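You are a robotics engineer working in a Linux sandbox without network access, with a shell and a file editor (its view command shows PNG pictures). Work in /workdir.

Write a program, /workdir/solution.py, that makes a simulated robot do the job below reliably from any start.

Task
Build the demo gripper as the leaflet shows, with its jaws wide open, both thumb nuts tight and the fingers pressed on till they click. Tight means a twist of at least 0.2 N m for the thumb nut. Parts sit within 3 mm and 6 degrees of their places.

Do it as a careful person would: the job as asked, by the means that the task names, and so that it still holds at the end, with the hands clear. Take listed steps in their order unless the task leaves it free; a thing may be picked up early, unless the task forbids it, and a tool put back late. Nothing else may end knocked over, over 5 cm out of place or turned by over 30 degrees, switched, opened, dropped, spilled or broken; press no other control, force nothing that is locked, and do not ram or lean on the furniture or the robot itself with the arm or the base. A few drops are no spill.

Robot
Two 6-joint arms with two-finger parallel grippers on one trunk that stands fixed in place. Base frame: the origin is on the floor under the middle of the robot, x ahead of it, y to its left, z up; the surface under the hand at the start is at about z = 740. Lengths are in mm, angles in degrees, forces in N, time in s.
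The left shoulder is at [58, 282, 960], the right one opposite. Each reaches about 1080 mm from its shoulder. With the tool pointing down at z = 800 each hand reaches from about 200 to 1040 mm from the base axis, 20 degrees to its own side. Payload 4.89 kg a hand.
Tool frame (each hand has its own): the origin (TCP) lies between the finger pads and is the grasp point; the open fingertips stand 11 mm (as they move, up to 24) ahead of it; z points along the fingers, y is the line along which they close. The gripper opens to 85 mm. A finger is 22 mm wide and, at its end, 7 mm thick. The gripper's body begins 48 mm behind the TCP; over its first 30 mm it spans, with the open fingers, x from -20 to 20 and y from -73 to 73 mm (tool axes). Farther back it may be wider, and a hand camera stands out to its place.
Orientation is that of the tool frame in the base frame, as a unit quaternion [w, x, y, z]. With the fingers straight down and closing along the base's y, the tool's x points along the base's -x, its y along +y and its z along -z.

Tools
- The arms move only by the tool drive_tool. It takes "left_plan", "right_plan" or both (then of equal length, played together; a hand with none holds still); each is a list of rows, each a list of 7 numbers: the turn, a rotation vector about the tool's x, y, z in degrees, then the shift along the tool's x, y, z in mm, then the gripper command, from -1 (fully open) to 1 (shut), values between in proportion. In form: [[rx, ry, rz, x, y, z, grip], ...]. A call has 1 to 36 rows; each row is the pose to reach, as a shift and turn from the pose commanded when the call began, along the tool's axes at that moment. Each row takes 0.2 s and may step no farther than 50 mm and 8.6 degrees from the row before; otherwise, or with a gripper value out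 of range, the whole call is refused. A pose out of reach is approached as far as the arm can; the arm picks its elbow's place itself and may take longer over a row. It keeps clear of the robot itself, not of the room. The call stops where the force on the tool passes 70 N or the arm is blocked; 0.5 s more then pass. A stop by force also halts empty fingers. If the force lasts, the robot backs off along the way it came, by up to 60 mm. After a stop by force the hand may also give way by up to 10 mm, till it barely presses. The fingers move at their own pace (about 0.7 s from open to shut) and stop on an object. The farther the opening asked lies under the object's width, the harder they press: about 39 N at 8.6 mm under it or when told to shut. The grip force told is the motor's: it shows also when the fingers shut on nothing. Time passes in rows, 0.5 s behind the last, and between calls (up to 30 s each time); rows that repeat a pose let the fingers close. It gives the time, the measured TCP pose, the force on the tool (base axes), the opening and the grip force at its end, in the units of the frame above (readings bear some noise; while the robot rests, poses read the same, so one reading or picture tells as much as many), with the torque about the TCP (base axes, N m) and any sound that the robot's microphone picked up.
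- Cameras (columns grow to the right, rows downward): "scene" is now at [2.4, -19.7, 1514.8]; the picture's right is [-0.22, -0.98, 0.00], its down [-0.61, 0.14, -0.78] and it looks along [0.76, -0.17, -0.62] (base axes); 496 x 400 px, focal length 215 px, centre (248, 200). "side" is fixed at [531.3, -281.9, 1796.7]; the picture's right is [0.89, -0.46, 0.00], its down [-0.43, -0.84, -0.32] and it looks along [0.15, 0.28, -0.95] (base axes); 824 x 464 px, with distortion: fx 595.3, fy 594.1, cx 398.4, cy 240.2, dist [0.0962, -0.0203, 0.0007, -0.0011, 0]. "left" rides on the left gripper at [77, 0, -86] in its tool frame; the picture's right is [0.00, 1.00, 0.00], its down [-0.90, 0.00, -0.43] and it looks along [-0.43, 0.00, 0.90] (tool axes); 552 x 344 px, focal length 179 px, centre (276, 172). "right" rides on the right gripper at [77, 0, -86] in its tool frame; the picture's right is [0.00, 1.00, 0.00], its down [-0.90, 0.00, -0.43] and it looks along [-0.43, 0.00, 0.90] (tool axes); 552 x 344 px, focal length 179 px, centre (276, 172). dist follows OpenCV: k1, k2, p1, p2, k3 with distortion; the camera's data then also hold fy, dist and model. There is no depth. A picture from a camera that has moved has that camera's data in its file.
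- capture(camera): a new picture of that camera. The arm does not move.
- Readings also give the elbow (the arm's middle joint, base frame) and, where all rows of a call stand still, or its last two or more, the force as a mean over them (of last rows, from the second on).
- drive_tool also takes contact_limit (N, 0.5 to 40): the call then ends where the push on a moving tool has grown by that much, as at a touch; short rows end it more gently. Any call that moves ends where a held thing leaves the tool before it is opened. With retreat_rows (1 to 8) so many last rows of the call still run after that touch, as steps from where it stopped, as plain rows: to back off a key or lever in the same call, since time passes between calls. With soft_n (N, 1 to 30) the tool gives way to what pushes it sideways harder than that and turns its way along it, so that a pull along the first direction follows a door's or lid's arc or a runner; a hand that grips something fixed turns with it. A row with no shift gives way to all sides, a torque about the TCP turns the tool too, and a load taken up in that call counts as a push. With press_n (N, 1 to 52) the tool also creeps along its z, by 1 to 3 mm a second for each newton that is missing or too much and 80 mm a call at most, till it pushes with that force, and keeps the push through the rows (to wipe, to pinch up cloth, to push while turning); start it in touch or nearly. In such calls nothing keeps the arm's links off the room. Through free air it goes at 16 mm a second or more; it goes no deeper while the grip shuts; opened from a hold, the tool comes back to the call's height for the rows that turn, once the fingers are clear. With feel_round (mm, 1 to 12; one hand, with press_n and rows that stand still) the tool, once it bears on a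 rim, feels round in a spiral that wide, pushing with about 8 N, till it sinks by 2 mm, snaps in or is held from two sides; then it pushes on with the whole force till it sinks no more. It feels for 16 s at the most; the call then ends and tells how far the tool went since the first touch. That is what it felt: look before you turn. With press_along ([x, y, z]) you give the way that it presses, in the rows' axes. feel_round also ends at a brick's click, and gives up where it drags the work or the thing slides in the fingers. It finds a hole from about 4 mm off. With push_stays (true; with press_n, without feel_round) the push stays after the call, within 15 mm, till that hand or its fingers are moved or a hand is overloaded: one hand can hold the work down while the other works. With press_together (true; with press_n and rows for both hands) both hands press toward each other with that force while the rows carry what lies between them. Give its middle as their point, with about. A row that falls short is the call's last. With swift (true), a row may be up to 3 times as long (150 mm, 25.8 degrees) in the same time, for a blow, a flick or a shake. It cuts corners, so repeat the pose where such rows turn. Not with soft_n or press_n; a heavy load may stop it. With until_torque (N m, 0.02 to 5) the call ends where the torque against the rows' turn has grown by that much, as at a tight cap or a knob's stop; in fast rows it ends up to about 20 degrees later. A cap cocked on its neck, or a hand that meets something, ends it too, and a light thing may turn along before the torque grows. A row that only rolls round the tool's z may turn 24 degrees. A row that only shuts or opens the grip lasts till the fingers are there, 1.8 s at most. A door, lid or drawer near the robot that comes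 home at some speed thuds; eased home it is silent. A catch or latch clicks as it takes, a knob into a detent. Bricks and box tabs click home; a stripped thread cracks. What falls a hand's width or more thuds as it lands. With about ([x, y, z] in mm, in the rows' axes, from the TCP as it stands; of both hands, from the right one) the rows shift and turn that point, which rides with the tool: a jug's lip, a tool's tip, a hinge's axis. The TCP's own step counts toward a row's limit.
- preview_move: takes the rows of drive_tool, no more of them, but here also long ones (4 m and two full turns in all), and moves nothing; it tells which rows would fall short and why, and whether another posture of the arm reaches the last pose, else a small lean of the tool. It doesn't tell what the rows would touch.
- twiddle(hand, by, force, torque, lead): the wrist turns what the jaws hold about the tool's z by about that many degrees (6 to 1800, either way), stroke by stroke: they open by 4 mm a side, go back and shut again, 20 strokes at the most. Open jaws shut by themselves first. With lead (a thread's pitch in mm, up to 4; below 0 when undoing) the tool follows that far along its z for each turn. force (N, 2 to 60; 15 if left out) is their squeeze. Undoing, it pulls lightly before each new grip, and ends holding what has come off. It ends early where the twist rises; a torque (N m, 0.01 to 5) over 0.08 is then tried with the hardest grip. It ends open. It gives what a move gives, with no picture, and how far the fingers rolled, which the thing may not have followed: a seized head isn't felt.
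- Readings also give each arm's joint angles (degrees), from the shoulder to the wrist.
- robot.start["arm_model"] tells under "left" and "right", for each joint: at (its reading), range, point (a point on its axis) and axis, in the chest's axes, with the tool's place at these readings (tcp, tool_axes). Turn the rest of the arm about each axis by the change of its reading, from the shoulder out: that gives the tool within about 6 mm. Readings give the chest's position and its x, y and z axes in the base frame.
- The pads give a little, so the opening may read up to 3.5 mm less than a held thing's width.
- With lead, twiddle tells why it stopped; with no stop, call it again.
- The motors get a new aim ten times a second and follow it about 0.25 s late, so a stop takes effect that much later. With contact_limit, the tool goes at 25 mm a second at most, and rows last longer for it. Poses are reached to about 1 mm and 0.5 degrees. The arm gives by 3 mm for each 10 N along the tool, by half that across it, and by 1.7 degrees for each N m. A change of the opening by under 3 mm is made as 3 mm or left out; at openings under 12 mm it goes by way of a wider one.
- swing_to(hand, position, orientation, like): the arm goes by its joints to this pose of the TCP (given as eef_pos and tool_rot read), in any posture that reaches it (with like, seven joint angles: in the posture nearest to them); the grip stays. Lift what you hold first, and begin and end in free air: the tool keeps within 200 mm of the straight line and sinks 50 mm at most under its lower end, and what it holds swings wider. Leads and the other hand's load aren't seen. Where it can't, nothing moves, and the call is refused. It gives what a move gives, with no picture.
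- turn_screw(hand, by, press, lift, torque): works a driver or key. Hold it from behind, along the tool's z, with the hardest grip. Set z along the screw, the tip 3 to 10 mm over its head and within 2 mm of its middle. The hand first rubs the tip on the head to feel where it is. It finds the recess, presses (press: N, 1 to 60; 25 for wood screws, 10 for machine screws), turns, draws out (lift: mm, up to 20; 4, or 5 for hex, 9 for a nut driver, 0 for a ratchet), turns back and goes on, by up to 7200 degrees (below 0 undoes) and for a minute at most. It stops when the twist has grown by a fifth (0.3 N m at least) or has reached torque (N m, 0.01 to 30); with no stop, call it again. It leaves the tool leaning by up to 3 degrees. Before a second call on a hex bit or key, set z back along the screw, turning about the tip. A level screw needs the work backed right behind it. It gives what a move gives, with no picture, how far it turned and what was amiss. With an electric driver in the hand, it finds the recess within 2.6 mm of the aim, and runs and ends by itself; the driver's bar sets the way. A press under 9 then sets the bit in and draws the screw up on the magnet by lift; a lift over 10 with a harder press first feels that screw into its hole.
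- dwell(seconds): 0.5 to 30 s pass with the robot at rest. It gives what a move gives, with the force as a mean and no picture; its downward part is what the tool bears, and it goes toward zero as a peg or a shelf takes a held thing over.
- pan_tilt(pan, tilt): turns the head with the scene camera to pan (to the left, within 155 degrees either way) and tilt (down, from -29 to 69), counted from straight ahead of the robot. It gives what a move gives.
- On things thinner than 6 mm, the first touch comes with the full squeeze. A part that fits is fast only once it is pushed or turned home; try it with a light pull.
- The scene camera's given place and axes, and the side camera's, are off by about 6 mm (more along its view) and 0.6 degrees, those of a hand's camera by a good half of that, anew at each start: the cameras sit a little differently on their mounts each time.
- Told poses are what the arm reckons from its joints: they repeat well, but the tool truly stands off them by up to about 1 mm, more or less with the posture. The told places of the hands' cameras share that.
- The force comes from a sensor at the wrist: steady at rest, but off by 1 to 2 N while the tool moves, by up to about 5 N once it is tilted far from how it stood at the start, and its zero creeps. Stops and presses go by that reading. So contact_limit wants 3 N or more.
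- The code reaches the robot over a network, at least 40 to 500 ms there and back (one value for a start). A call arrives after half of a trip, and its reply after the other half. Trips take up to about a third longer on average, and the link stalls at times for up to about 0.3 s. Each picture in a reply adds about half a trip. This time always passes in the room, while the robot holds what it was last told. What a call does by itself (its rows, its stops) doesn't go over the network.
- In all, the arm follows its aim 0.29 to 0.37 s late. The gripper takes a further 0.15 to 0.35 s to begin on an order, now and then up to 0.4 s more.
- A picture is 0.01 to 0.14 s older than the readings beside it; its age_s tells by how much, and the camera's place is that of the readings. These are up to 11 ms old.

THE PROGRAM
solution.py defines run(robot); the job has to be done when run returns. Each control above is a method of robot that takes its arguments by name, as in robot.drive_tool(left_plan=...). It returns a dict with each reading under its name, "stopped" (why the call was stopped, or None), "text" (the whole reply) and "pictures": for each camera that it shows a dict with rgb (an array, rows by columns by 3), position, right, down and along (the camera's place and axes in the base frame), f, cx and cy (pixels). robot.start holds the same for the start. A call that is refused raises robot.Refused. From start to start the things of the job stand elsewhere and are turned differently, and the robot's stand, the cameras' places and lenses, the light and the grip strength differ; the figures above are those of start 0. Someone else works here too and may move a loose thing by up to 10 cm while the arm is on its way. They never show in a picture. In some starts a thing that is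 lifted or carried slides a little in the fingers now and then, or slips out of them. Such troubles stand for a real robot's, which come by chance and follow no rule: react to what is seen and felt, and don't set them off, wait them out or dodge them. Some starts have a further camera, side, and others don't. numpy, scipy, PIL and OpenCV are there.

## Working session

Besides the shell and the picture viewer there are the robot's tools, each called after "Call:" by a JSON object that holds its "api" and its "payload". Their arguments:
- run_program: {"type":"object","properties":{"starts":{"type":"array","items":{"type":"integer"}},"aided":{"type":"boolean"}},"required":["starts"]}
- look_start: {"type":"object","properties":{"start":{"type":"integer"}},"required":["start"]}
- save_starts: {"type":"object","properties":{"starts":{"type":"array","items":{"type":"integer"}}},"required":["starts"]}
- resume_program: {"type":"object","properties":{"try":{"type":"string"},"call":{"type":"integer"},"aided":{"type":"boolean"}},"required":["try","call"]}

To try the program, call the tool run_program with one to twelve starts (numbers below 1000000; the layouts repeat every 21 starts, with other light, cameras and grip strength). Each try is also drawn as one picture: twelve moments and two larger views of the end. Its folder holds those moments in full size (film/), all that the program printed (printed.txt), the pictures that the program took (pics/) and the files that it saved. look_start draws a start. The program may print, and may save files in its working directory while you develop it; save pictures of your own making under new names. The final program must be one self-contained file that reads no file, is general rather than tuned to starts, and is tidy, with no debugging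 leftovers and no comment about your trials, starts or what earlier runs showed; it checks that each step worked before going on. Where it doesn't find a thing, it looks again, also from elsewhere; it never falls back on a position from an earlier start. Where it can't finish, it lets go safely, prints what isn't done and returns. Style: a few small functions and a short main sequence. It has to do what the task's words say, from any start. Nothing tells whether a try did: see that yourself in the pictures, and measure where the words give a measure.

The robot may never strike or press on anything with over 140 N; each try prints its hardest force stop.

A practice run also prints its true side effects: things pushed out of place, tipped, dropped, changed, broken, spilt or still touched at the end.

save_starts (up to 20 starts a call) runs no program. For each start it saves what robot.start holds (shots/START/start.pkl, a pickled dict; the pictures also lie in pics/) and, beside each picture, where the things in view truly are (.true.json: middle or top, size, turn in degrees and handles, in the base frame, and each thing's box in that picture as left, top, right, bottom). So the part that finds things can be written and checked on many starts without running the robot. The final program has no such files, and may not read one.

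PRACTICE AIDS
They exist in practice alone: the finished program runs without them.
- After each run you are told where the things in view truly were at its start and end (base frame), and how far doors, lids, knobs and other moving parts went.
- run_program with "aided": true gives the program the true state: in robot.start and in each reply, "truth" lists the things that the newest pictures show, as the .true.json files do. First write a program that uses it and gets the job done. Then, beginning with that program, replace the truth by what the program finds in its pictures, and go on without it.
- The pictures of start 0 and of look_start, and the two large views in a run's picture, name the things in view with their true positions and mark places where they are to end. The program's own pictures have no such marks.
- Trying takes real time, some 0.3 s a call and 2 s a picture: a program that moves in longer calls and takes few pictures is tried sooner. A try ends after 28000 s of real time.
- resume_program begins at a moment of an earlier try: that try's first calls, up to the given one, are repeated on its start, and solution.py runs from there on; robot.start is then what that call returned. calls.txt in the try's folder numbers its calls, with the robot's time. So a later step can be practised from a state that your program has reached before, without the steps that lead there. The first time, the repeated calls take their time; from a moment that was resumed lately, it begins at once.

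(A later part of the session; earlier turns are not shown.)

Call:
{"api": "run_program", "payload": {"starts": [81,82,83,84,85,86,87,88], "aided": true}}

```text
start 81: the program ran to its end; ended at 2163 s after 795 calls; force stops 0; side effects: none; picture: runs/018_start81/film.png
truly, at the start (base frame, mm): gripper body middle [812.0, 7.0, 779.0], turned -98.0 degrees; flanged bush middle [788.0, 242.0, 746.0], turned -100.0 degrees; pinion gear middle [889.0, 248.0, 745.0], turned 118.0 degrees; jaw rack middle [695.0, 233.0, 759.0], turned 163.0 degrees; jaw rack middle [964.0, -74.0, 759.0], turned 161.0 degrees; gripper cover middle [956.0, 91.0, 750.0], turned -71.0 degrees; thumb nut middle [773.0, 196.0, 747.0], turned 130.0 degrees; gripper finger middle [671.0, -179.0, 771.0], turned -101.0 degrees; thumb nut middle [687.0, -124.0, 747.0], turned 137.0 degrees; gripper finger middle [888.0, -238.0, 771.0], turned -134.0 degrees
truly, at the end (base frame, mm): gripper body middle [811.0, 8.0, 779.0], turned -98.0 degrees; flanged bush middle [811.0, 8.0, 792.0], turned -124.0 degrees; pinion gear middle [811.0, 8.0, 793.0], turned -96.0 degrees; jaw rack middle [808.0, 32.0, 802.0], turned -98.0 degrees; jaw rack middle [814.0, -17.0, 802.0], turned 81.0 degrees; gripper cover middle [810.0, 8.0, 809.0], turned -99.0 degrees; thumb nut middle [774.0, 13.0, 812.0], turned 85.0 degrees; gripper finger middle [803.0, -39.0, 836.0], turned 81.0 degrees; thumb nut middle [848.0, 2.0, 812.0], turned 101.0 degrees; gripper finger middle [818.0, 54.0, 836.0], turned -98.0 degrees
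Setback: the pinion slipped out of the left hand
 search pinion v 27 true [([126, -6, 5], 180)] found None
Setback: the rack slipped out of the left hand
 search rack v 57 true [] found None
Setback: the nut slipped out of the right hand
 search nut v 98 true [] found None
Setback: the nut slipped out of the right hand
 search nut v 147 true [([-2, -38, 78], 0)] found ([0, -37, 78], 2)
Setback: the finger slipped out of the right hand
 search finger v 194 true [([-18, 119, 10], 109)] found None
Setback: the finger cannot be got at
The gripper is built.
robot time 2162.7 calls 795 picks 19 cpu 373

start 82: the program ran to its end; ended at 2024 s after 785 calls; force stops 0; side effects: none; picture: runs/018_start82/film.png
truly, at the start (base frame, mm): gripper body middle [720.0, -25.0, 779.0], turned 109.0 degrees; flanged bush middle [741.0, 97.0, 746.0], turned -96.0 degrees; pinion gear middle [753.0, 210.0, 745.0], turned 132.0 degrees; jaw rack middle [923.0, 29.0, 759.0], turned -40.0 degrees; jaw rack middle [834.0, 104.0, 759.0], turned -86.0 degrees; gripper cover middle [958.0, 216.0, 750.0], turned -164.0 degrees; thumb nut middle [825.0, -304.0, 747.0], turned -117.0 degrees; gripper finger middle [817.0, -487.0, 771.0], turned -131.0 degrees; thumb nut middle [972.0, -314.0, 747.0], turned 96.0 degrees; gripper finger middle [711.0, -351.0, 771.0], turned 120.0 degrees
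truly, at the end (base frame, mm): gripper body middle [719.0, -25.0, 779.0], turned 108.0 degrees; flanged bush middle [719.0, -25.0, 792.0], turned -114.0 degrees; pinion gear middle [719.0, -25.0, 793.0], turned 139.0 degrees; jaw rack middle [705.0, -4.0, 802.0], turned -73.0 degrees; jaw rack middle [733.0, -45.0, 802.0], turned 109.0 degrees; gripper cover middle [719.0, -25.0, 809.0], turned 108.0 degrees; thumb nut middle [754.0, -13.0, 812.0], turned -117.0 degrees; gripper finger middle [705.0, 20.0, 836.0], turned -72.0 degrees; thumb nut middle [684.0, -37.0, 812.0], turned 83.0 degrees; gripper finger middle [734.0, -70.0, 836.0], turned 109.0 degrees
Setback: the bush slipped out of the left hand
 search bush v 19 true [([41, -24, 56], 0)] found ([41, -25, 56], 3)
 search bush v 26 true [] found None
Setback: the pinion slipped out of the left hand
 search pinion v 44 true [([33, -9, 49], 0)] found ([32, -9, 50], 1)
 search pinion v 51 true [] found None
Setback: the rack is no longer where it was seen
Setback: the cover slipped out of the left hand
 search cover v 96 true [([36, -52, 58], 27)] found ([36, -52, 58], 27)
 search cover v 103 true [] found None
Setback: the finger slipped out of the right hand
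 search finger v 197 true [([-91, 95, 11], 93)] found None
The gripper is built.
robot time 2024.4 calls 785 picks 21 cpu 365

start 83: the program ran to its end; ended at 1620 s after 711 calls; force stops 0; side effects: gripper nut1 on the floor; picture: runs/018_start83/film.png
truly, at the start (base frame, mm): gripper body middle [856.0, 52.0, 779.0], turned -63.0 degrees; flanged bush middle [1011.0, 39.0, 746.0], turned 3.0 degrees; pinion gear middle [784.0, 181.0, 745.0], turned 97.0 degrees; jaw rack middle [964.0, 244.0, 759.0], turned -16.0 degrees; jaw rack middle [820.0, 248.0, 759.0], turned -157.0 degrees; gripper cover middle [895.0, 411.0, 750.0], turned -71.0 degrees; thumb nut middle [850.0, -221.0, 747.0], turned -143.0 degrees; gripper finger middle [983.0, -209.0, 771.0], turned 34.0 degrees; thumb nut middle [913.0, -300.0, 747.0], turned 41.0 degrees; gripper finger middle [954.0, -130.0, 771.0], turned -95.0 degrees
truly, at the end (base frame, mm): gripper body middle [815.0, 60.0, 779.0], turned -65.0 degrees; flanged bush middle [815.0, 60.0, 792.0], turned -16.0 degrees; pinion gear middle [815.0, 60.0, 793.0], turned 116.0 degrees; jaw rack middle [831.0, 42.0, 802.0], turned 116.0 degrees; jaw rack middle [799.0, 79.0, 802.0], turned -65.0 degrees; gripper cover middle [815.0, 61.0, 809.0], turned -65.0 degrees; thumb nut middle [781.0, 45.0, 812.0], turned -147.0 degrees; gripper finger middle [983.0, -209.0, 771.0], turned 34.0 degrees; thumb nut middle [975.0, -2833.0, 13.0], turned -103.0 degrees; gripper finger middle [954.0, -130.0, 771.0], turned -95.0 degrees
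Setback: the cover slipped out of the left hand
 search cover v 62 true [([12, -12, 91], 3)] found ([11, -13, 91], 4)
 search cover v 69 true [] found None
Setback: the nut slipped out of the right hand
 search nut v 87 true [] found None
Setback: no nut was found
Setback: no nut was found
Setback: no nut was found
Setback: no nut was found
Setback: no nut was found
Setback: no nut was found
Setback: no nut was found
Setback: no nut was found
Not done: fitting nut 2, tightening nut 2, fitting finger 1, fitting finger 2, opening the jaws wide
robot time 1620.2 calls 711 picks 11 cpu 236

start 84: the program ran to its end; ended at 625 s after 225 calls; force stops 0; side effects: none; picture: runs/018_start84/film.png
truly, at the start (base frame, mm): gripper body middle [687.0, -35.0, 779.0], turned -111.0 degrees; flanged bush middle [933.0, -61.0, 746.0], turned 104.0 degrees; pinion gear middle [656.0, 256.0, 745.0], turned 140.0 degrees; jaw rack middle [652.0, 122.0, 759.0], turned -132.0 degrees; jaw rack middle [829.0, -32.0, 759.0], turned -114.0 degrees; gripper cover middle [802.0, 221.0, 750.0], turned -169.0 degrees; thumb nut middle [880.0, -184.0, 747.0], turned 82.0 degrees; gripper finger middle [827.0, -120.0, 771.0], turned 160.0 degrees; thumb nut middle [756.0, -340.0, 747.0], turned 36.0 degrees; gripper finger middle [875.0, 50.0, 771.0], turned 141.0 degrees
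truly, at the end (base frame, mm): gripper body middle [686.0, -54.0, 779.0], turned -111.0 degrees; flanged bush middle [686.0, -54.0, 792.0], turned 125.0 degrees; pinion gear middle [685.0, -54.0, 793.0], turned 38.0 degrees; jaw rack middle [652.0, 122.0, 759.0], turned -132.0 degrees; jaw rack middle [829.0, -32.0, 759.0], turned -114.0 degrees; gripper cover middle [819.0, 279.0, 750.0], turned 180.0 degrees; thumb nut middle [880.0, -184.0, 747.0], turned 82.0 degrees; gripper finger middle [827.0, -120.0, 771.0], turned 160.0 degrees; thumb nut middle [756.0, -340.0, 747.0], turned 36.0 degrees; gripper finger middle [875.0, 50.0, 771.0], turned 141.0 degrees
Setback: the pinion slipped out of the left hand
 search pinion v 31 true [([17, -10, 51], 12)] found ([16, -10, 52], 13)
Setback: the pinion is not between the pads as it should be
 search pinion v 36 true [([21, -10, 51], 9)] found ([21, -9, 51], 9)
 search pinion v 43 true [([128, -8, 5], 0)] found None
Setback: the rack cannot be got at
Setback: the rack cannot be got at
Setback: the rack cannot be got at
Setback: the rack cannot be got at
Setback: the rack cannot be got at
Setback: the rack cannot be got at
Setback: the rack cannot be got at
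Setback: the rack cannot be got at
Not done: fitting rack 1, fitting rack 2, fitting cover 1, fitting nut 1, tightening nut 1, fitting nut 2, tightening nut 2, fitting finger 1, fitting finger 2, opening the jaws wide
robot time 625.2 calls 225 picks 7 cpu 137

start 85: the program ran to its end; ended at 3568 s after 1174 calls; force stops 0; side effects: none; picture: runs/018_start85/film.png
truly, at the start (base frame, mm): gripper body middle [865.0, -63.0, 779.0], turned -11.0 degrees; flanged bush middle [725.0, -35.0, 746.0], turned -16.0 degrees; pinion gear middle [717.0, 184.0, 745.0], turned 124.0 degrees; jaw rack middle [702.0, -140.0, 759.0], turned 115.0 degrees; jaw rack middle [843.0, 76.0, 759.0], turned 28.0 degrees; gripper cover middle [984.0, 265.0, 750.0], turned -23.0 degrees; thumb nut middle [695.0, -258.0, 747.0], turned 94.0 degrees; gripper finger middle [640.0, 7.0, 771.0], turned 93.0 degrees; thumb nut middle [818.0, -200.0, 747.0], turned -13.0 degrees; gripper finger middle [893.0, -238.0, 771.0], turned 89.0 degrees
truly, at the end (base frame, mm): gripper body middle [816.0, 94.0, 779.0], turned -14.0 degrees; flanged bush middle [816.0, 94.0, 792.0], turned 44.0 degrees; pinion gear middle [816.0, 94.0, 793.0], turned -160.0 degrees; jaw rack middle [792.0, 93.0, 802.0], turned -14.0 degrees; jaw rack middle [840.0, 96.0, 803.0], turned 166.0 degrees; gripper cover middle [816.0, 95.0, 809.0], turned -14.0 degrees; thumb nut middle [807.0, 58.0, 812.0], turned 82.0 degrees; gripper finger middle [861.0, 83.0, 836.0], turned 167.0 degrees; thumb nut middle [825.0, 130.0, 812.0], turned -36.0 degrees; gripper finger middle [823.0, 74.0, 826.0], turned 117.0 degrees
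Setback: the bush slipped out of the right hand
 search bush v 26 true [([48, -4, 50], 0)] found ([49, -5, 50], 0)
Setback: the hand met something on its way to the bush
 search bush v 31 true [([48, -4, 50], 0)] found ([48, -5, 51], 6)
Setback: the bush is not between the pads as it should be
 search bush v 36 true [([49, -1, 50], 0)] found ([50, -1, 54], 113)
 search bush v 43 true [([49, -1, 50], 0)] found ([49, -2, 52], 6)
Setback: the hand met something on its way to the bush
 search bush v 48 true [([49, -1, 50], 0)] found ([49, -2, 50], 2)
 search bush v 55 true [([130, -17, 6], 0)] found None
Setback: the pinion slipped out of the right hand
 search pinion v 73 true [([18, -8, 51], 11)] found ([18, -9, 52], 11)
 search pinion v 80 true [([132, -16, 5], 0)] found None
Setback: the rack slipped out of the right hand
 search rack v 109 true [([22, 2, 66], 6)] found ([21, 2, 66], 5)
 search rack v 116 true [([84, 119, 19], 0)] found None
Setback: the finger slipped out of the right hand
 search finger v 226 true [([-9, 19, 87], 112)] found ([-9, 19, 87], 112)
 search finger v 236 true [([-12, 17, 86], 115)] found None
Setback: no finger was found
Setback: no finger was found
Setback: no finger was found
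Setback: no finger was found
Setback: no finger was found
Setback: no finger was found
Setback: no finger was found
Not done: fitting finger 2, opening the jaws wide
robot time 3568.1 calls 1174 picks 19 cpu 973

start 86: the program ran to its end; ended at 2748 s after 995 calls; force stops 0; side effects: none; picture: runs/018_start86/film.png
truly, at the start (base frame, mm): gripper body middle [832.0, -114.0, 779.0], turned -109.0 degrees; flanged bush middle [715.0, -116.0, 746.0], turned -126.0 degrees; pinion gear middle [623.0, 71.0, 745.0], turned -122.0 degrees; jaw rack middle [672.0, 194.0, 759.0], turned -3.0 degrees; jaw rack middle [729.0, 61.0, 759.0], turned -84.0 degrees; gripper cover middle [951.0, 107.0, 750.0], turned 62.0 degrees; thumb nut middle [947.0, -283.0, 747.0], turned -163.0 degrees; gripper finger middle [771.0, -294.0, 771.0], turned -132.0 degrees; thumb nut middle [729.0, -224.0, 747.0], turned -93.0 degrees; gripper finger middle [773.0, -372.0, 771.0], turned 101.0 degrees
truly, at the end (base frame, mm): gripper body middle [831.0, -114.0, 779.0], turned -109.0 degrees; flanged bush middle [831.0, -114.0, 792.0], turned -99.0 degrees; pinion gear middle [831.0, -113.0, 793.0], turned -99.0 degrees; jaw rack middle [833.0, -130.0, 802.0], turned 71.0 degrees; jaw rack middle [830.0, -95.0, 802.0], turned -109.0 degrees; gripper cover middle [832.0, -114.0, 809.0], turned 71.0 degrees; thumb nut middle [796.0, -102.0, 812.0], turned -58.0 degrees; gripper finger middle [691.0, -298.0, 771.0], turned -20.0 degrees; thumb nut middle [866.0, -126.0, 812.0], turned -178.0 degrees; gripper finger middle [797.0, -272.0, 771.0], turned 84.0 degrees
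Setback: the bush slipped out of the right hand
 search bush v 19 true [([-43, 104, 6], 0)] found None
Setback: the rack slipped out of the right hand
 search rack v 53 true [([41, 70, 24], 10)] found ([41, 70, 25], 10)
Setback: the rack slipped out of the left hand
 search rack v 59 true [] found None
Setback: the nut slipped out of the right hand
 search nut v 89 true [([-35, 15, 77], 90), ([-137, 61, 7], 0)] found ([-35, 15, 77], 88)
 search nut v 96 true [([-137, 61, 7], 0)] found None
Setback: the nut slipped out of the left hand
 search nut v 106 true [([-137, 61, 7], 0)] found None
Setback: the nut slipped out of the right hand
 search nut v 130 true [([-137, 61, 7], 0)] found None
Setback: the nut slipped out of the right hand
 search nut v 179 true [([-28, -23, 72], 0)] found ([-28, -24, 72], 2)
 search nut v 186 true [([-47, 122, 8], 0)] found None
Setback: the finger slipped out of the right hand
 search finger v 232 true [([-119, -53, 11], 93)] found None
Setback: the finger slipped out of the right hand
 search finger v 242 true [] found None
Setback: the finger has slid too far between the pads
Setback: the finger does not go on
Setback: the finger does not go on
Setback: the finger does not go on
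Setback: the finger does not go on
Setback: the finger slipped out of the right hand
Not done: fitting finger 1, fitting finger 2, opening the jaws wide
robot time 2748.4 calls 995 picks 28 cpu 547

start 87: the program ran to its end; ended at 815 s after 326 calls; force stops 0; side effects: none; picture: runs/018_start87/film.png
truly, at the start (base frame, mm): gripper body middle [864.0, -106.0, 779.0], turned 0.0 degrees; flanged bush middle [808.0, 4.0, 746.0], turned 152.0 degrees; pinion gear middle [645.0, 76.0, 745.0], turned -22.0 degrees; jaw rack middle [676.0, 254.0, 759.0], turned -139.0 degrees; jaw rack middle [722.0, -52.0, 759.0], turned 110.0 degrees; gripper cover middle [785.0, 117.0, 750.0], turned 130.0 degrees; thumb nut middle [653.0, -73.0, 747.0], turned -151.0 degrees; gripper finger middle [725.0, -288.0, 771.0], turned -15.0 degrees; thumb nut middle [719.0, -137.0, 747.0], turned -109.0 degrees; gripper finger middle [873.0, -321.0, 771.0], turned -39.0 degrees
truly, at the end (base frame, mm): gripper body middle [793.0, -34.0, 779.0], turned 0.0 degrees; flanged bush middle [693.0, 135.0, 747.0], turned -102.0 degrees; pinion gear middle [645.0, 76.0, 745.0], turned -22.0 degrees; jaw rack middle [676.0, 254.0, 759.0], turned -139.0 degrees; jaw rack middle [720.0, -400.0, 759.0], turned 80.0 degrees; gripper cover middle [820.0, -460.0, 750.0], turned 80.0 degrees; thumb nut middle [653.0, -73.0, 747.0], turned -151.0 degrees; gripper finger middle [725.0, -288.0, 771.0], turned -15.0 degrees; thumb nut middle [719.0, -137.0, 747.0], turned -109.0 degrees; gripper finger middle [873.0, -321.0, 771.0], turned -39.0 degrees
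Setback: the bush slipped out of the right hand
 search bush v 26 true [([-52, 84, 7], 108)] found None
Setback: the bush is not between the pads as it should be
Setback: the bush is not between the pads as it should be
Setback: the bush is not between the pads as it should be
Setback: the bush slipped out of the left hand
 search bush v 95 true [] found None
Setback: the bush is not between the pads as it should be
Setback: the bush is not between the pads as it should be
Setback: the bush is not between the pads as it should be
Not done: fitting bush 1, fitting pinion 1, fitting rack 1, fitting rack 2, fitting cover 1, fitting nut 1, tightening nut 1, fitting nut 2, tightening nut 2, fitting finger 1, fitting finger 2, opening the jaws wide
robot time 814.7 calls 326 picks 8 cpu 116

start 88: the program ran to its end; ended at 630 s after 170 calls; force stops 0; side effects: none; picture: runs/018_start88/film.png
truly, at the start (base frame, mm): gripper body middle [799.0, -13.0, 779.0], turned -76.0 degrees; flanged bush middle [705.0, -76.0, 746.0], turned 64.0 degrees; pinion gear middle [746.0, 287.0, 745.0], turned 75.0 degrees; jaw rack middle [748.0, 121.0, 759.0], turned -35.0 degrees; jaw rack middle [635.0, -94.0, 759.0], turned 142.0 degrees; gripper cover middle [928.0, 231.0, 750.0], turned -24.0 degrees; thumb nut middle [802.0, -173.0, 747.0], turned 129.0 degrees; gripper finger middle [722.0, -267.0, 771.0], turned 27.0 degrees; thumb nut middle [837.0, -228.0, 747.0], turned 38.0 degrees; gripper finger middle [902.0, 5.0, 771.0], turned 55.0 degrees
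truly, at the end (base frame, mm): gripper body middle [799.0, -13.0, 779.0], turned -75.0 degrees; flanged bush middle [765.0, -49.0, 755.0], turned -20.0 degrees; pinion gear middle [746.0, 287.0, 745.0], turned 75.0 degrees; jaw rack middle [748.0, 121.0, 759.0], turned -35.0 degrees; jaw rack middle [635.0, -94.0, 759.0], turned 142.0 degrees; gripper cover middle [928.0, 231.0, 750.0], turned -24.0 degrees; thumb nut middle [802.0, -173.0, 747.0], turned 129.0 degrees; gripper finger middle [722.0, -267.0, 771.0], turned 27.0 degrees; thumb nut middle [837.0, -228.0, 747.0], turned 38.0 degrees; gripper finger middle [902.0, 5.0, 771.0], turned 55.0 degrees
Setback: the bush slipped out of the right hand
 search bush v 19 true [([-27, 42, 15], 180)] found ([-26, 41, 26], 11)
Setback: the bush is not between the pads as it should be
 search bush v 24 true [([-27, 42, 15], 180)] found ([-26, 41, 26], 11)
Setback: the bush is no longer where it was seen
 search bush v 29 true [([-27, 42, 15], 180)] found ([-26, 41, 25], 11)
Setback: the bush is not between the pads as it should be
 search bush v 34 true [([-27, 42, 15], 180)] found ([-26, 43, 25], 8)
Setback: the bush is not between the pads as it should be
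 search bush v 39 true [([-27, 42, 15], 180)] found ([-26, 43, 26], 10)
Setback: the bush is not between the pads as it should be
 search bush v 44 true [([-27, 42, 15], 180)] found ([-26, 43, 25], 10)
Setback: the hand met something on its way to the bush
 search bush v 49 true [([-27, 42, 15], 180)] found ([-26, 41, 25], 11)
Setback: the bush is no longer where it was seen
Not done: fitting bush 1, fitting pinion 1, fitting rack 1, fitting rack 2, fitting cover 1, fitting nut 1, tightening nut 1, fitting nut 2, tightening nut 2, fitting finger 1, fitting finger 2, opening the jaws wide
robot time 629.7 calls 170 picks 1 cpu 276
```

```bash
cd /workdir && grep -n 'next_move' -A1 runs/018_start84/log.txt | grep Move | cut -c1-260; grep -n -B14 -m1 'cannot be got' runs/018_start84/log.txt | cut -c1-330; grep -n inward runs/018_start84/log.txt; echo; grep -n 'inward\|SETBACK\|install' runs/018_start86/log.txt | cut -c1-150
```

```text
59- 117.6 #40      -> Move(right <bush [932.9 -60.9 740.0] r[0. 0. 0.] q0.62> w12+14 lean 15/15 twist 1/5 G[-5.3 -1.4 29.7] r[-21.6 163.7   2.8] -> [760.0 -160.0 740.0] r[0. 0. 0.] False)  
79- 145.3 #54      -> Move(right <bush [759.3 -159.4 740.0] r[0. 0. 0.] q0.56> w12+14 lean 0/0 twist 5/4 G[-0.0 -0.0 27.4] r[-23.5 178.5   0. ] -> [686.5 -36.0 787.0] r[0.  0.  9.6] True)  
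115- 198.8 #77      -> Move(left <pinion [656.7 256.2 740.0] r[ 0.   0.  19.5] q0.75> w27.3+14 lean 0/0 twist 7/-10 G[-0.0 0.0 25.8] r[ 23.5 178.5  -0. ] -> [686.3 -35.5 789.0] r[  0.    0.  -20.6] True)  
229- 409.8 #138     -> Move(right <pinion [739.7 79.6 740.0] r[ 0.   0.  10.1] q0.74> w27.3+14 lean 0/0 twist -2/3 G[-0.0 -0.0 25.8] r[-23.5 178.5   0. ] -> [686.3 -36.4 789.0] r[0. 0. 9.] True)  
269- 462.1 #160     -> Move(right <body [685.8 -36.0 740.0] r[ 0.   0.  68.7] q0.60> w58+14 lean 0/0 twist 49/51 G[-28.0 0.0 45.4] r[  -0. -180.   -0.] -> [685.8 -56.0 740.0] r[ 0.   0.  68.7] False)  (3.5s)
301- 513.9 #180     -> Move(left <cover [801.3 221.6 740.0] r[ 0.   0.  10.6] q0.84> w22+14 lean 0/0 twist 16/0 G[0.0 -0.0 31.1] r[  -0. -180.   -0.] -> [820.0 280.0 740.0] r[0. 0. 0.] False)  (3.4s)
307- 534.4 #187     prefit [0.2 0.1 0.0] r[ 0.   0.  -0.1] 0.78
308- 534.4 #187   set_down . left [820.0 280.0 740.0] r[0. 0. 0.]
309- 537.1 #189     look view68 l [819.8 280.2 783.1] r[   0.7 -179.9   -0.3] TRUE cover [819.0, 280.0, 762.0] y-180.0 t0 INHAND [ 0.6 -0.2  0.2]
310- 537.1 #189     refit_load left view68
311- 537.1 #189       -> True [-0.2 -0.0 0.3] r[ 0.2 -0.1 -0.1] w21.9 
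312- 541.9 #191      . drive l {'contact_limit': 5} at [819.7, 279.5, 771.2] F [-1.2, 0.5, 2.2] M [0.02, -0.08, 0.03] w 21.9 g 37.4  
313- 545.5 #193   locate . rack
314- 549.4 #195     look view69 l [651.1 122.7 873.9] r[ 23.6 178.4  -0.3] 
315- 549.4 #195     note
316- 549.4 #195       refit_body . view69
317- 549.4 #195         -> True <body [687.0 -55.0 740.0] r[ 0.  0. 69.] q0.59> 
318- 549.4 #195       -> (<cover [820.9 280.3 740.0] r[0.  0.  0.1] q0.33>, <rack [674.0 136.6 740.0] r[  -0.    -0.  -132.1] q0.70>)  
319- 549.4 #195     -> <rack [674.0 136.6 740.0] r[  -0.    -0.  -132.1] q0.70>  
320- 549.4 #195   next_move
321: 549.4 #195   !! SETBACK the rack cannot be got at
51: 105.7 #36    ->  inward 0.0 
107: 188.2 #74        ->  inward 0.0 
215: 381.6 #130       ->  inward 0.0 
259: 455.7 #158       ->  inward 0.0 
292: 507.8 #178       ->  inward 0.0 

51: 105.4 #38    ->  inward 0.0 
52: 105.4 #38  install . bush 1
71: 123.7 #47      !! SETBACK the bush slipped out of the right hand
73: 126.1 #49  install . bush 1
100: 145.4 #57        ->  inward 0.0 
142: 216.1 #85        ->  inward 0.0 
143: 216.1 #85  install . pinion 1
180: 263.8 #107       ->  inward 0.0 
181: 263.8 #107 install . rack 1
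218: 316.5 #129       ->  inward 0.1 
219: 316.5 #129 install . rack 2
237: 338.1 #139     !! SETBACK the rack slipped out of the right hand
239: 340.5 #141 install . rack 2
271: 410.1 #157     !! SETBACK the rack slipped out of the left hand
273: 413.9 #159 install . rack 2
302: 437.4 #169       ->  inward 0.2 
346: 535.8 #197       ->  inward 0.7 
347: 535.8 #197 install . cover 1
402: 630.5 #237       ->  inward 0.8 
403: 630.5 #237 install . nut 1
419: 653.1 #247     !! SETBACK the nut slipped out of the right hand
421: 653.1 #247 install . nut 1
483: 739.9 #275       ->  inward 1.0 
507: 790.9 #291     !! SETBACK the nut slipped out of the left hand
509: 794.7 #293 install . nut 1
538: 817.8 #302       ->  inward 1.0 
608: 963.4 #360     !! SETBACK the nut slipped out of the right hand
610: 966.0 #362 install . nut 1
639: 985.5 #370       ->  inward 0.9 
683:1073.3 #398       ->  inward 0.9 
890:1384.4 #528     ->  inward 0.9 
891:1384.4 #528 install . nut 2
912:1424.6 #544     !! SETBACK the nut slipped out of the right hand
914:1424.6 #544 install . nut 2
976:1511.7 #572       ->  inward 1.0 
1020:1583.9 #600       ->  inward 0.9 
1227:1900.8 #730     ->  inward 0.9 
1228:1900.8 #730 install . finger 1
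1246:1927.1 #740     !! SETBACK the finger slipped out of the right hand
1248:1927.1 #740 install . finger 1
1277:1944.4 #748       ->  inward 0.9 
1301:2018.3 #763     !! SETBACK the finger slipped out of the right hand
1303:2021.6 #765 install . finger 1
1332:2041.8 #773       ->  inward 1.0 
1403:2211.0 #829     !! SETBACK the finger has slid too far between the pads
1413:2228.6 #835 install . finger 1
1472:2341.2 #869     !! SETBACK the finger does not go on
1484:2360.9 #876 install . finger 1
1543:2473.8 #910     !! SETBACK the finger does not go on
1555:2493.7 #917 install . finger 1
1614:2606.9 #950     !! SETBACK the finger does not go on
1626:2626.6 #957 install . finger 1
1685:2738.4 #990     !! SETBACK the finger does not go on
1690:2740.9 #991     !! SETBACK the finger slipped out of the right hand
```

```bash
cd /workdir && grep -n 'Move\|SETBACK\|prefit\|examine\|TRUE' runs/018_start87/log.txt | grep -v 'pick \.' | sed 's/  */ /g' | cut -c1-230 | sed -n 14,62p
```

```text
135: 209.7 #82 look view31 r [793.2 -62.5 862.0] r[-107.7 -144.1 -0.1] TRUE bush [792.0, -61.0, 747.0] y-141.0 t108
136: 214.0 #84 look view32 r [792.8 -62.0 862.7] r[-25.7 178. 0.1] TRUE bush [792.0, -61.0, 747.0] y-141.0 t108
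137: 218.4 #86 look view33 r [792.0 -61.8 862.3] r[-144.6 107.1 0.2] TRUE bush [792.0, -61.0, 747.0] y-141.0 t108
141: 218.4 #86 -> Move(left <bush [796.7 -64.3 749.0] r[-118.4 -15.6 69.1] q0.64> w12+14 lean 25/62 twist -6/78 G[-16.7 -16.7 16.1] r[-108.2 -44.8 -94.9] -> [780.3 1.9 746.1] r[ 12.2 23.5 -143.1] False) 
143: 231.7 #90 look view34 l [760.8 -43.2 807.0] r[ 40.5 149.8 -9. ] TRUE bush [792.0, -61.0, 747.0] y-141.0 t108
144: 231.7 #90 prefit [0.2 0.3 -1.1] r[1.4 1.4 0.6] 0.7
146: 236.9 #93 !! SETBACK the bush is not between the pads as it should be
149: 250.7 #99 look view35 r [842.7 -143.7 893.9] r[ 15.5 -179. -0.1] TRUE bush [792.0, -61.0, 747.0] y-139.0 t107
156: 255.1 #101 look view36 r [793.2 -61.5 862.7] r[-26.2 177.9 0. ] TRUE bush [792.0, -61.0, 747.0] y-139.0 t107
161: 255.1 #101 examine . right <bush [796.4 -64.1 749.0] r[-118.2 -13. 67.6] q0.65>
162: 261.2 #103 look view37 r [792.7 -61.1 862.8] r[107.2 144.5 0.1] TRUE bush [792.0, -61.0, 747.0] y-139.0 t107
163: 265.5 #105 look view38 r [791.6 -61.3 861.8] r[ 25.4 -178.1 -0.4] TRUE bush [792.0, -61.0, 747.0] y-139.0 t107
164: 269.9 #107 look view39 r [791.7 -61.7 861.9] r[ 144.3 -107.4 -0. ] TRUE bush [792.0, -61.0, 747.0] y-139.0 t107
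168: 269.9 #107 -> Move(left <bush [797.1 -63.6 749.0] r[-118.9 -22.1 72.6] q0.60> w12+14 lean 25/62 twist 1/78 G[-16.7 -16.7 16.1] r[-108.2 -44.8 -94.9] -> [780.3 1.9 746.1] r[ 12.2 23.5 -143.1] False) 
170: 281.4 #110 look view40 l [759.5 -46.4 807.7] r[ 32.1 151.7 -7.3] TRUE bush [792.0, -61.0, 747.0] y-139.0 t107
171: 281.4 #110 prefit [-0.2 0.5 -0.6] r[2.6 2.6 1.2] 0.63
173: 287.4 #113 !! SETBACK the bush is not between the pads as it should be
176: 301.2 #119 look view41 r [844.0 -144.0 893.8] r[ 15.5 -179.1 0. ] TRUE bush [817.0, -88.0, 746.0] y-92.0 t180
183: 305.3 #121 look view42 r [817.3 -87.6 861.4] r[-22.2 178.4 0. ] TRUE bush [817.0, -88.0, 746.0] y-92.0 t180
188: 305.3 #121 examine . right <bush [817.5 -87.9 751.2] r[-89.9 155.9 0. ] q0.91>
189: 311.3 #123 look view43 r [817.5 -87.8 860.6] r[109.9 142.4 0. ] TRUE bush [817.0, -88.0, 746.0] y-92.0 t180
190: 315.6 #125 look view44 r [817.2 -87.8 860.7] r[ 22.1 -178.6 -0.4] TRUE bush [817.0, -88.0, 746.0] y-92.0 t180
191: 320.0 #127 look view45 r [818.0 -88.0 860.0] r[ 142. -110.3 -0.1] TRUE bush [817.0, -88.0, 746.0] y-92.0 t180
195: 320.0 #127 -> Move(right <rack [723.4 -77.9 740.0] r[ 0. 0. 109.4] q0.68> w12+14 lean 0/0 twist 3/2 G[-0.0 -0.0 43.4] r[-127.3 -127.3 -0. ] -> [708.8 -423.5 740.0] r[ 0. 0. 80.] False) (6.2s)
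197: 331.9 #129 look view46 r [723.2 -78.9 828.0] r[-30.9 177.3 -0.3] TRUE bush [817.0, -88.0, 746.0] y-92.0 t180
198: 331.9 #129 prefit [-0.4 -0.2 0.0] r[0. 0. 0.7] 0.72
200: 337.4 #133 look view47 r [723.3 -78.6 782.6] r[-31.8 177.2 0.5] TRUE bush [817.0, -88.0, 746.0] y-92.0 t180
201: 337.4 #133 prefit [0.2 -0.3 0.0] r[0. 0. 0.] 0.68
203: 343.1 #135 look view48 r [708.0 -423.6 795.9] r[ -15.1 -179.1 -0.2] TRUE bush [817.0, -88.0, 746.0] y-92.0 t180 rack [676.0, 254.0, 759.0] y-139.0 t0 rack [720.0, -400.0, 771.0] y80.0 t0 INHAND [-0.1 0.1 0.6]
208: 354.2 #141 look view49 r [816.9 -87.5 861.4] r[ 22.1 -178.4 -0.3] TRUE bush [817.0, -88.0, 746.0] y-92.0 t180
213: 354.2 #141 examine . right <bush [817.1 -87.9 751.2] r[-18.8 179. 0. ] q0.80>
214: 360.0 #143 look view50 r [817.1 -88.1 860.4] r[109.9 142.6 0.2] TRUE bush [817.0, -88.0, 746.0] y-92.0 t180
215: 364.3 #145 look view51 r [817.1 -88.5 861.4] r[-21.9 178.6 -0. ] TRUE bush [817.0, -88.0, 746.0] y-92.0 t180
216: 368.7 #147 look view52 r [817.3 -87.4 860.3] r[ 142. -110.2 0.1] TRUE bush [817.0, -88.0, 746.0] y-92.0 t180
220: 368.7 #147 -> Move(right <cover [785.8 116.7 740.0] r[ 0. 0. 130.2] q0.71> w22+14 lean 7/7 twist 13/3 G[0.0 2.4 31.0] r[123.4 123.4 -8.1] -> [820.0 -460.0 740.0] r[ 0. 0. 80.] False) (6.3s)
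222: 380.6 #149 look view53 r [778.8 111.4 816.1] r[-59.7 162. 4.1] TRUE bush [817.0, -88.0, 746.0] y-92.0 t180
223: 380.6 #149 prefit [0.2 0.6 0.0] r[0. 0. 0.] 0.88
225: 386.1 #153 look view54 r [783.8 114.4 772.0] r[-59.8 162.2 3.3] TRUE bush [817.0, -88.0, 746.0] y-92.0 t180
226: 386.1 #153 prefit [-0.8 -0.2 0.0] r[0. 0. 0.] 0.83
228: 393.4 #155 look view55 r [817.4 -459.8 782.7] r[ 14.3 172.2 -1.3] TRUE bush [817.0, -88.0, 746.0] y-92.0 t180 cover [820.0, -460.0, 761.0] y80.0 t0 INHAND [-0. 0.3 -0.3]
233: 405.9 #161 look view56 r [817.1 -87.5 860.7] r[-22. 178.3 -0.2] TRUE bush [817.0, -88.0, 746.0] y-92.0 t180
238: 405.9 #161 examine . right <bush [817.9 -88.0 751.2] r[-180. 0.1 0. ] q0.88>
239: 411.4 #163 look view57 r [817.8 -87.7 861.2] r[-110.4 -142. 0.2] TRUE bush [817.0, -88.0, 746.0] y-92.0 t180
240: 415.8 #165 look view58 r [817.5 -88.1 860.3] r[ 22.3 -178.5 0.1] TRUE bush [817.0, -88.0, 746.0] y-92.0 t180
241: 420.2 #167 look view59 r [818.4 -88.1 860.1] r[-142. 110.2 -0.2] TRUE bush [817.0, -88.0, 746.0] y-92.0 t180
245: 420.2 #167 -> Move(right <body [844.1 -144.9 740.0] r[0. 0. 0.1] q0.63> w58+14 lean 7/7 twist -11/-29 G[-29.2 0.0 45.3] r[ 0. 172.5 -0. ] -> [794.1 105.1 740.0] r[0. 0. 0.1] False) (3.2s)
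247: 429.4 #169 look view60 r [808.2 -145.6 839.5] r[ -0.8 172.4 0.4] TRUE bush [817.0, -88.0, 746.0] y-92.0 t180
248: 429.4 #169 prefit [-0.3 0.1 0.0] r[0. 0. 0.2] 0.59
250: 435.9 #172 slide_body . Move(right <body [843.8 -144.8 740.0] r[0. 0. 0.3] q0.63> w58+14 lean 7/7 twist -10/-29 G[-29.2 0.0 45.3] r[ 0. 172.5 -0. ] -> [794.1 105.1 740.0] r[0. 0. 0.1] False)
```

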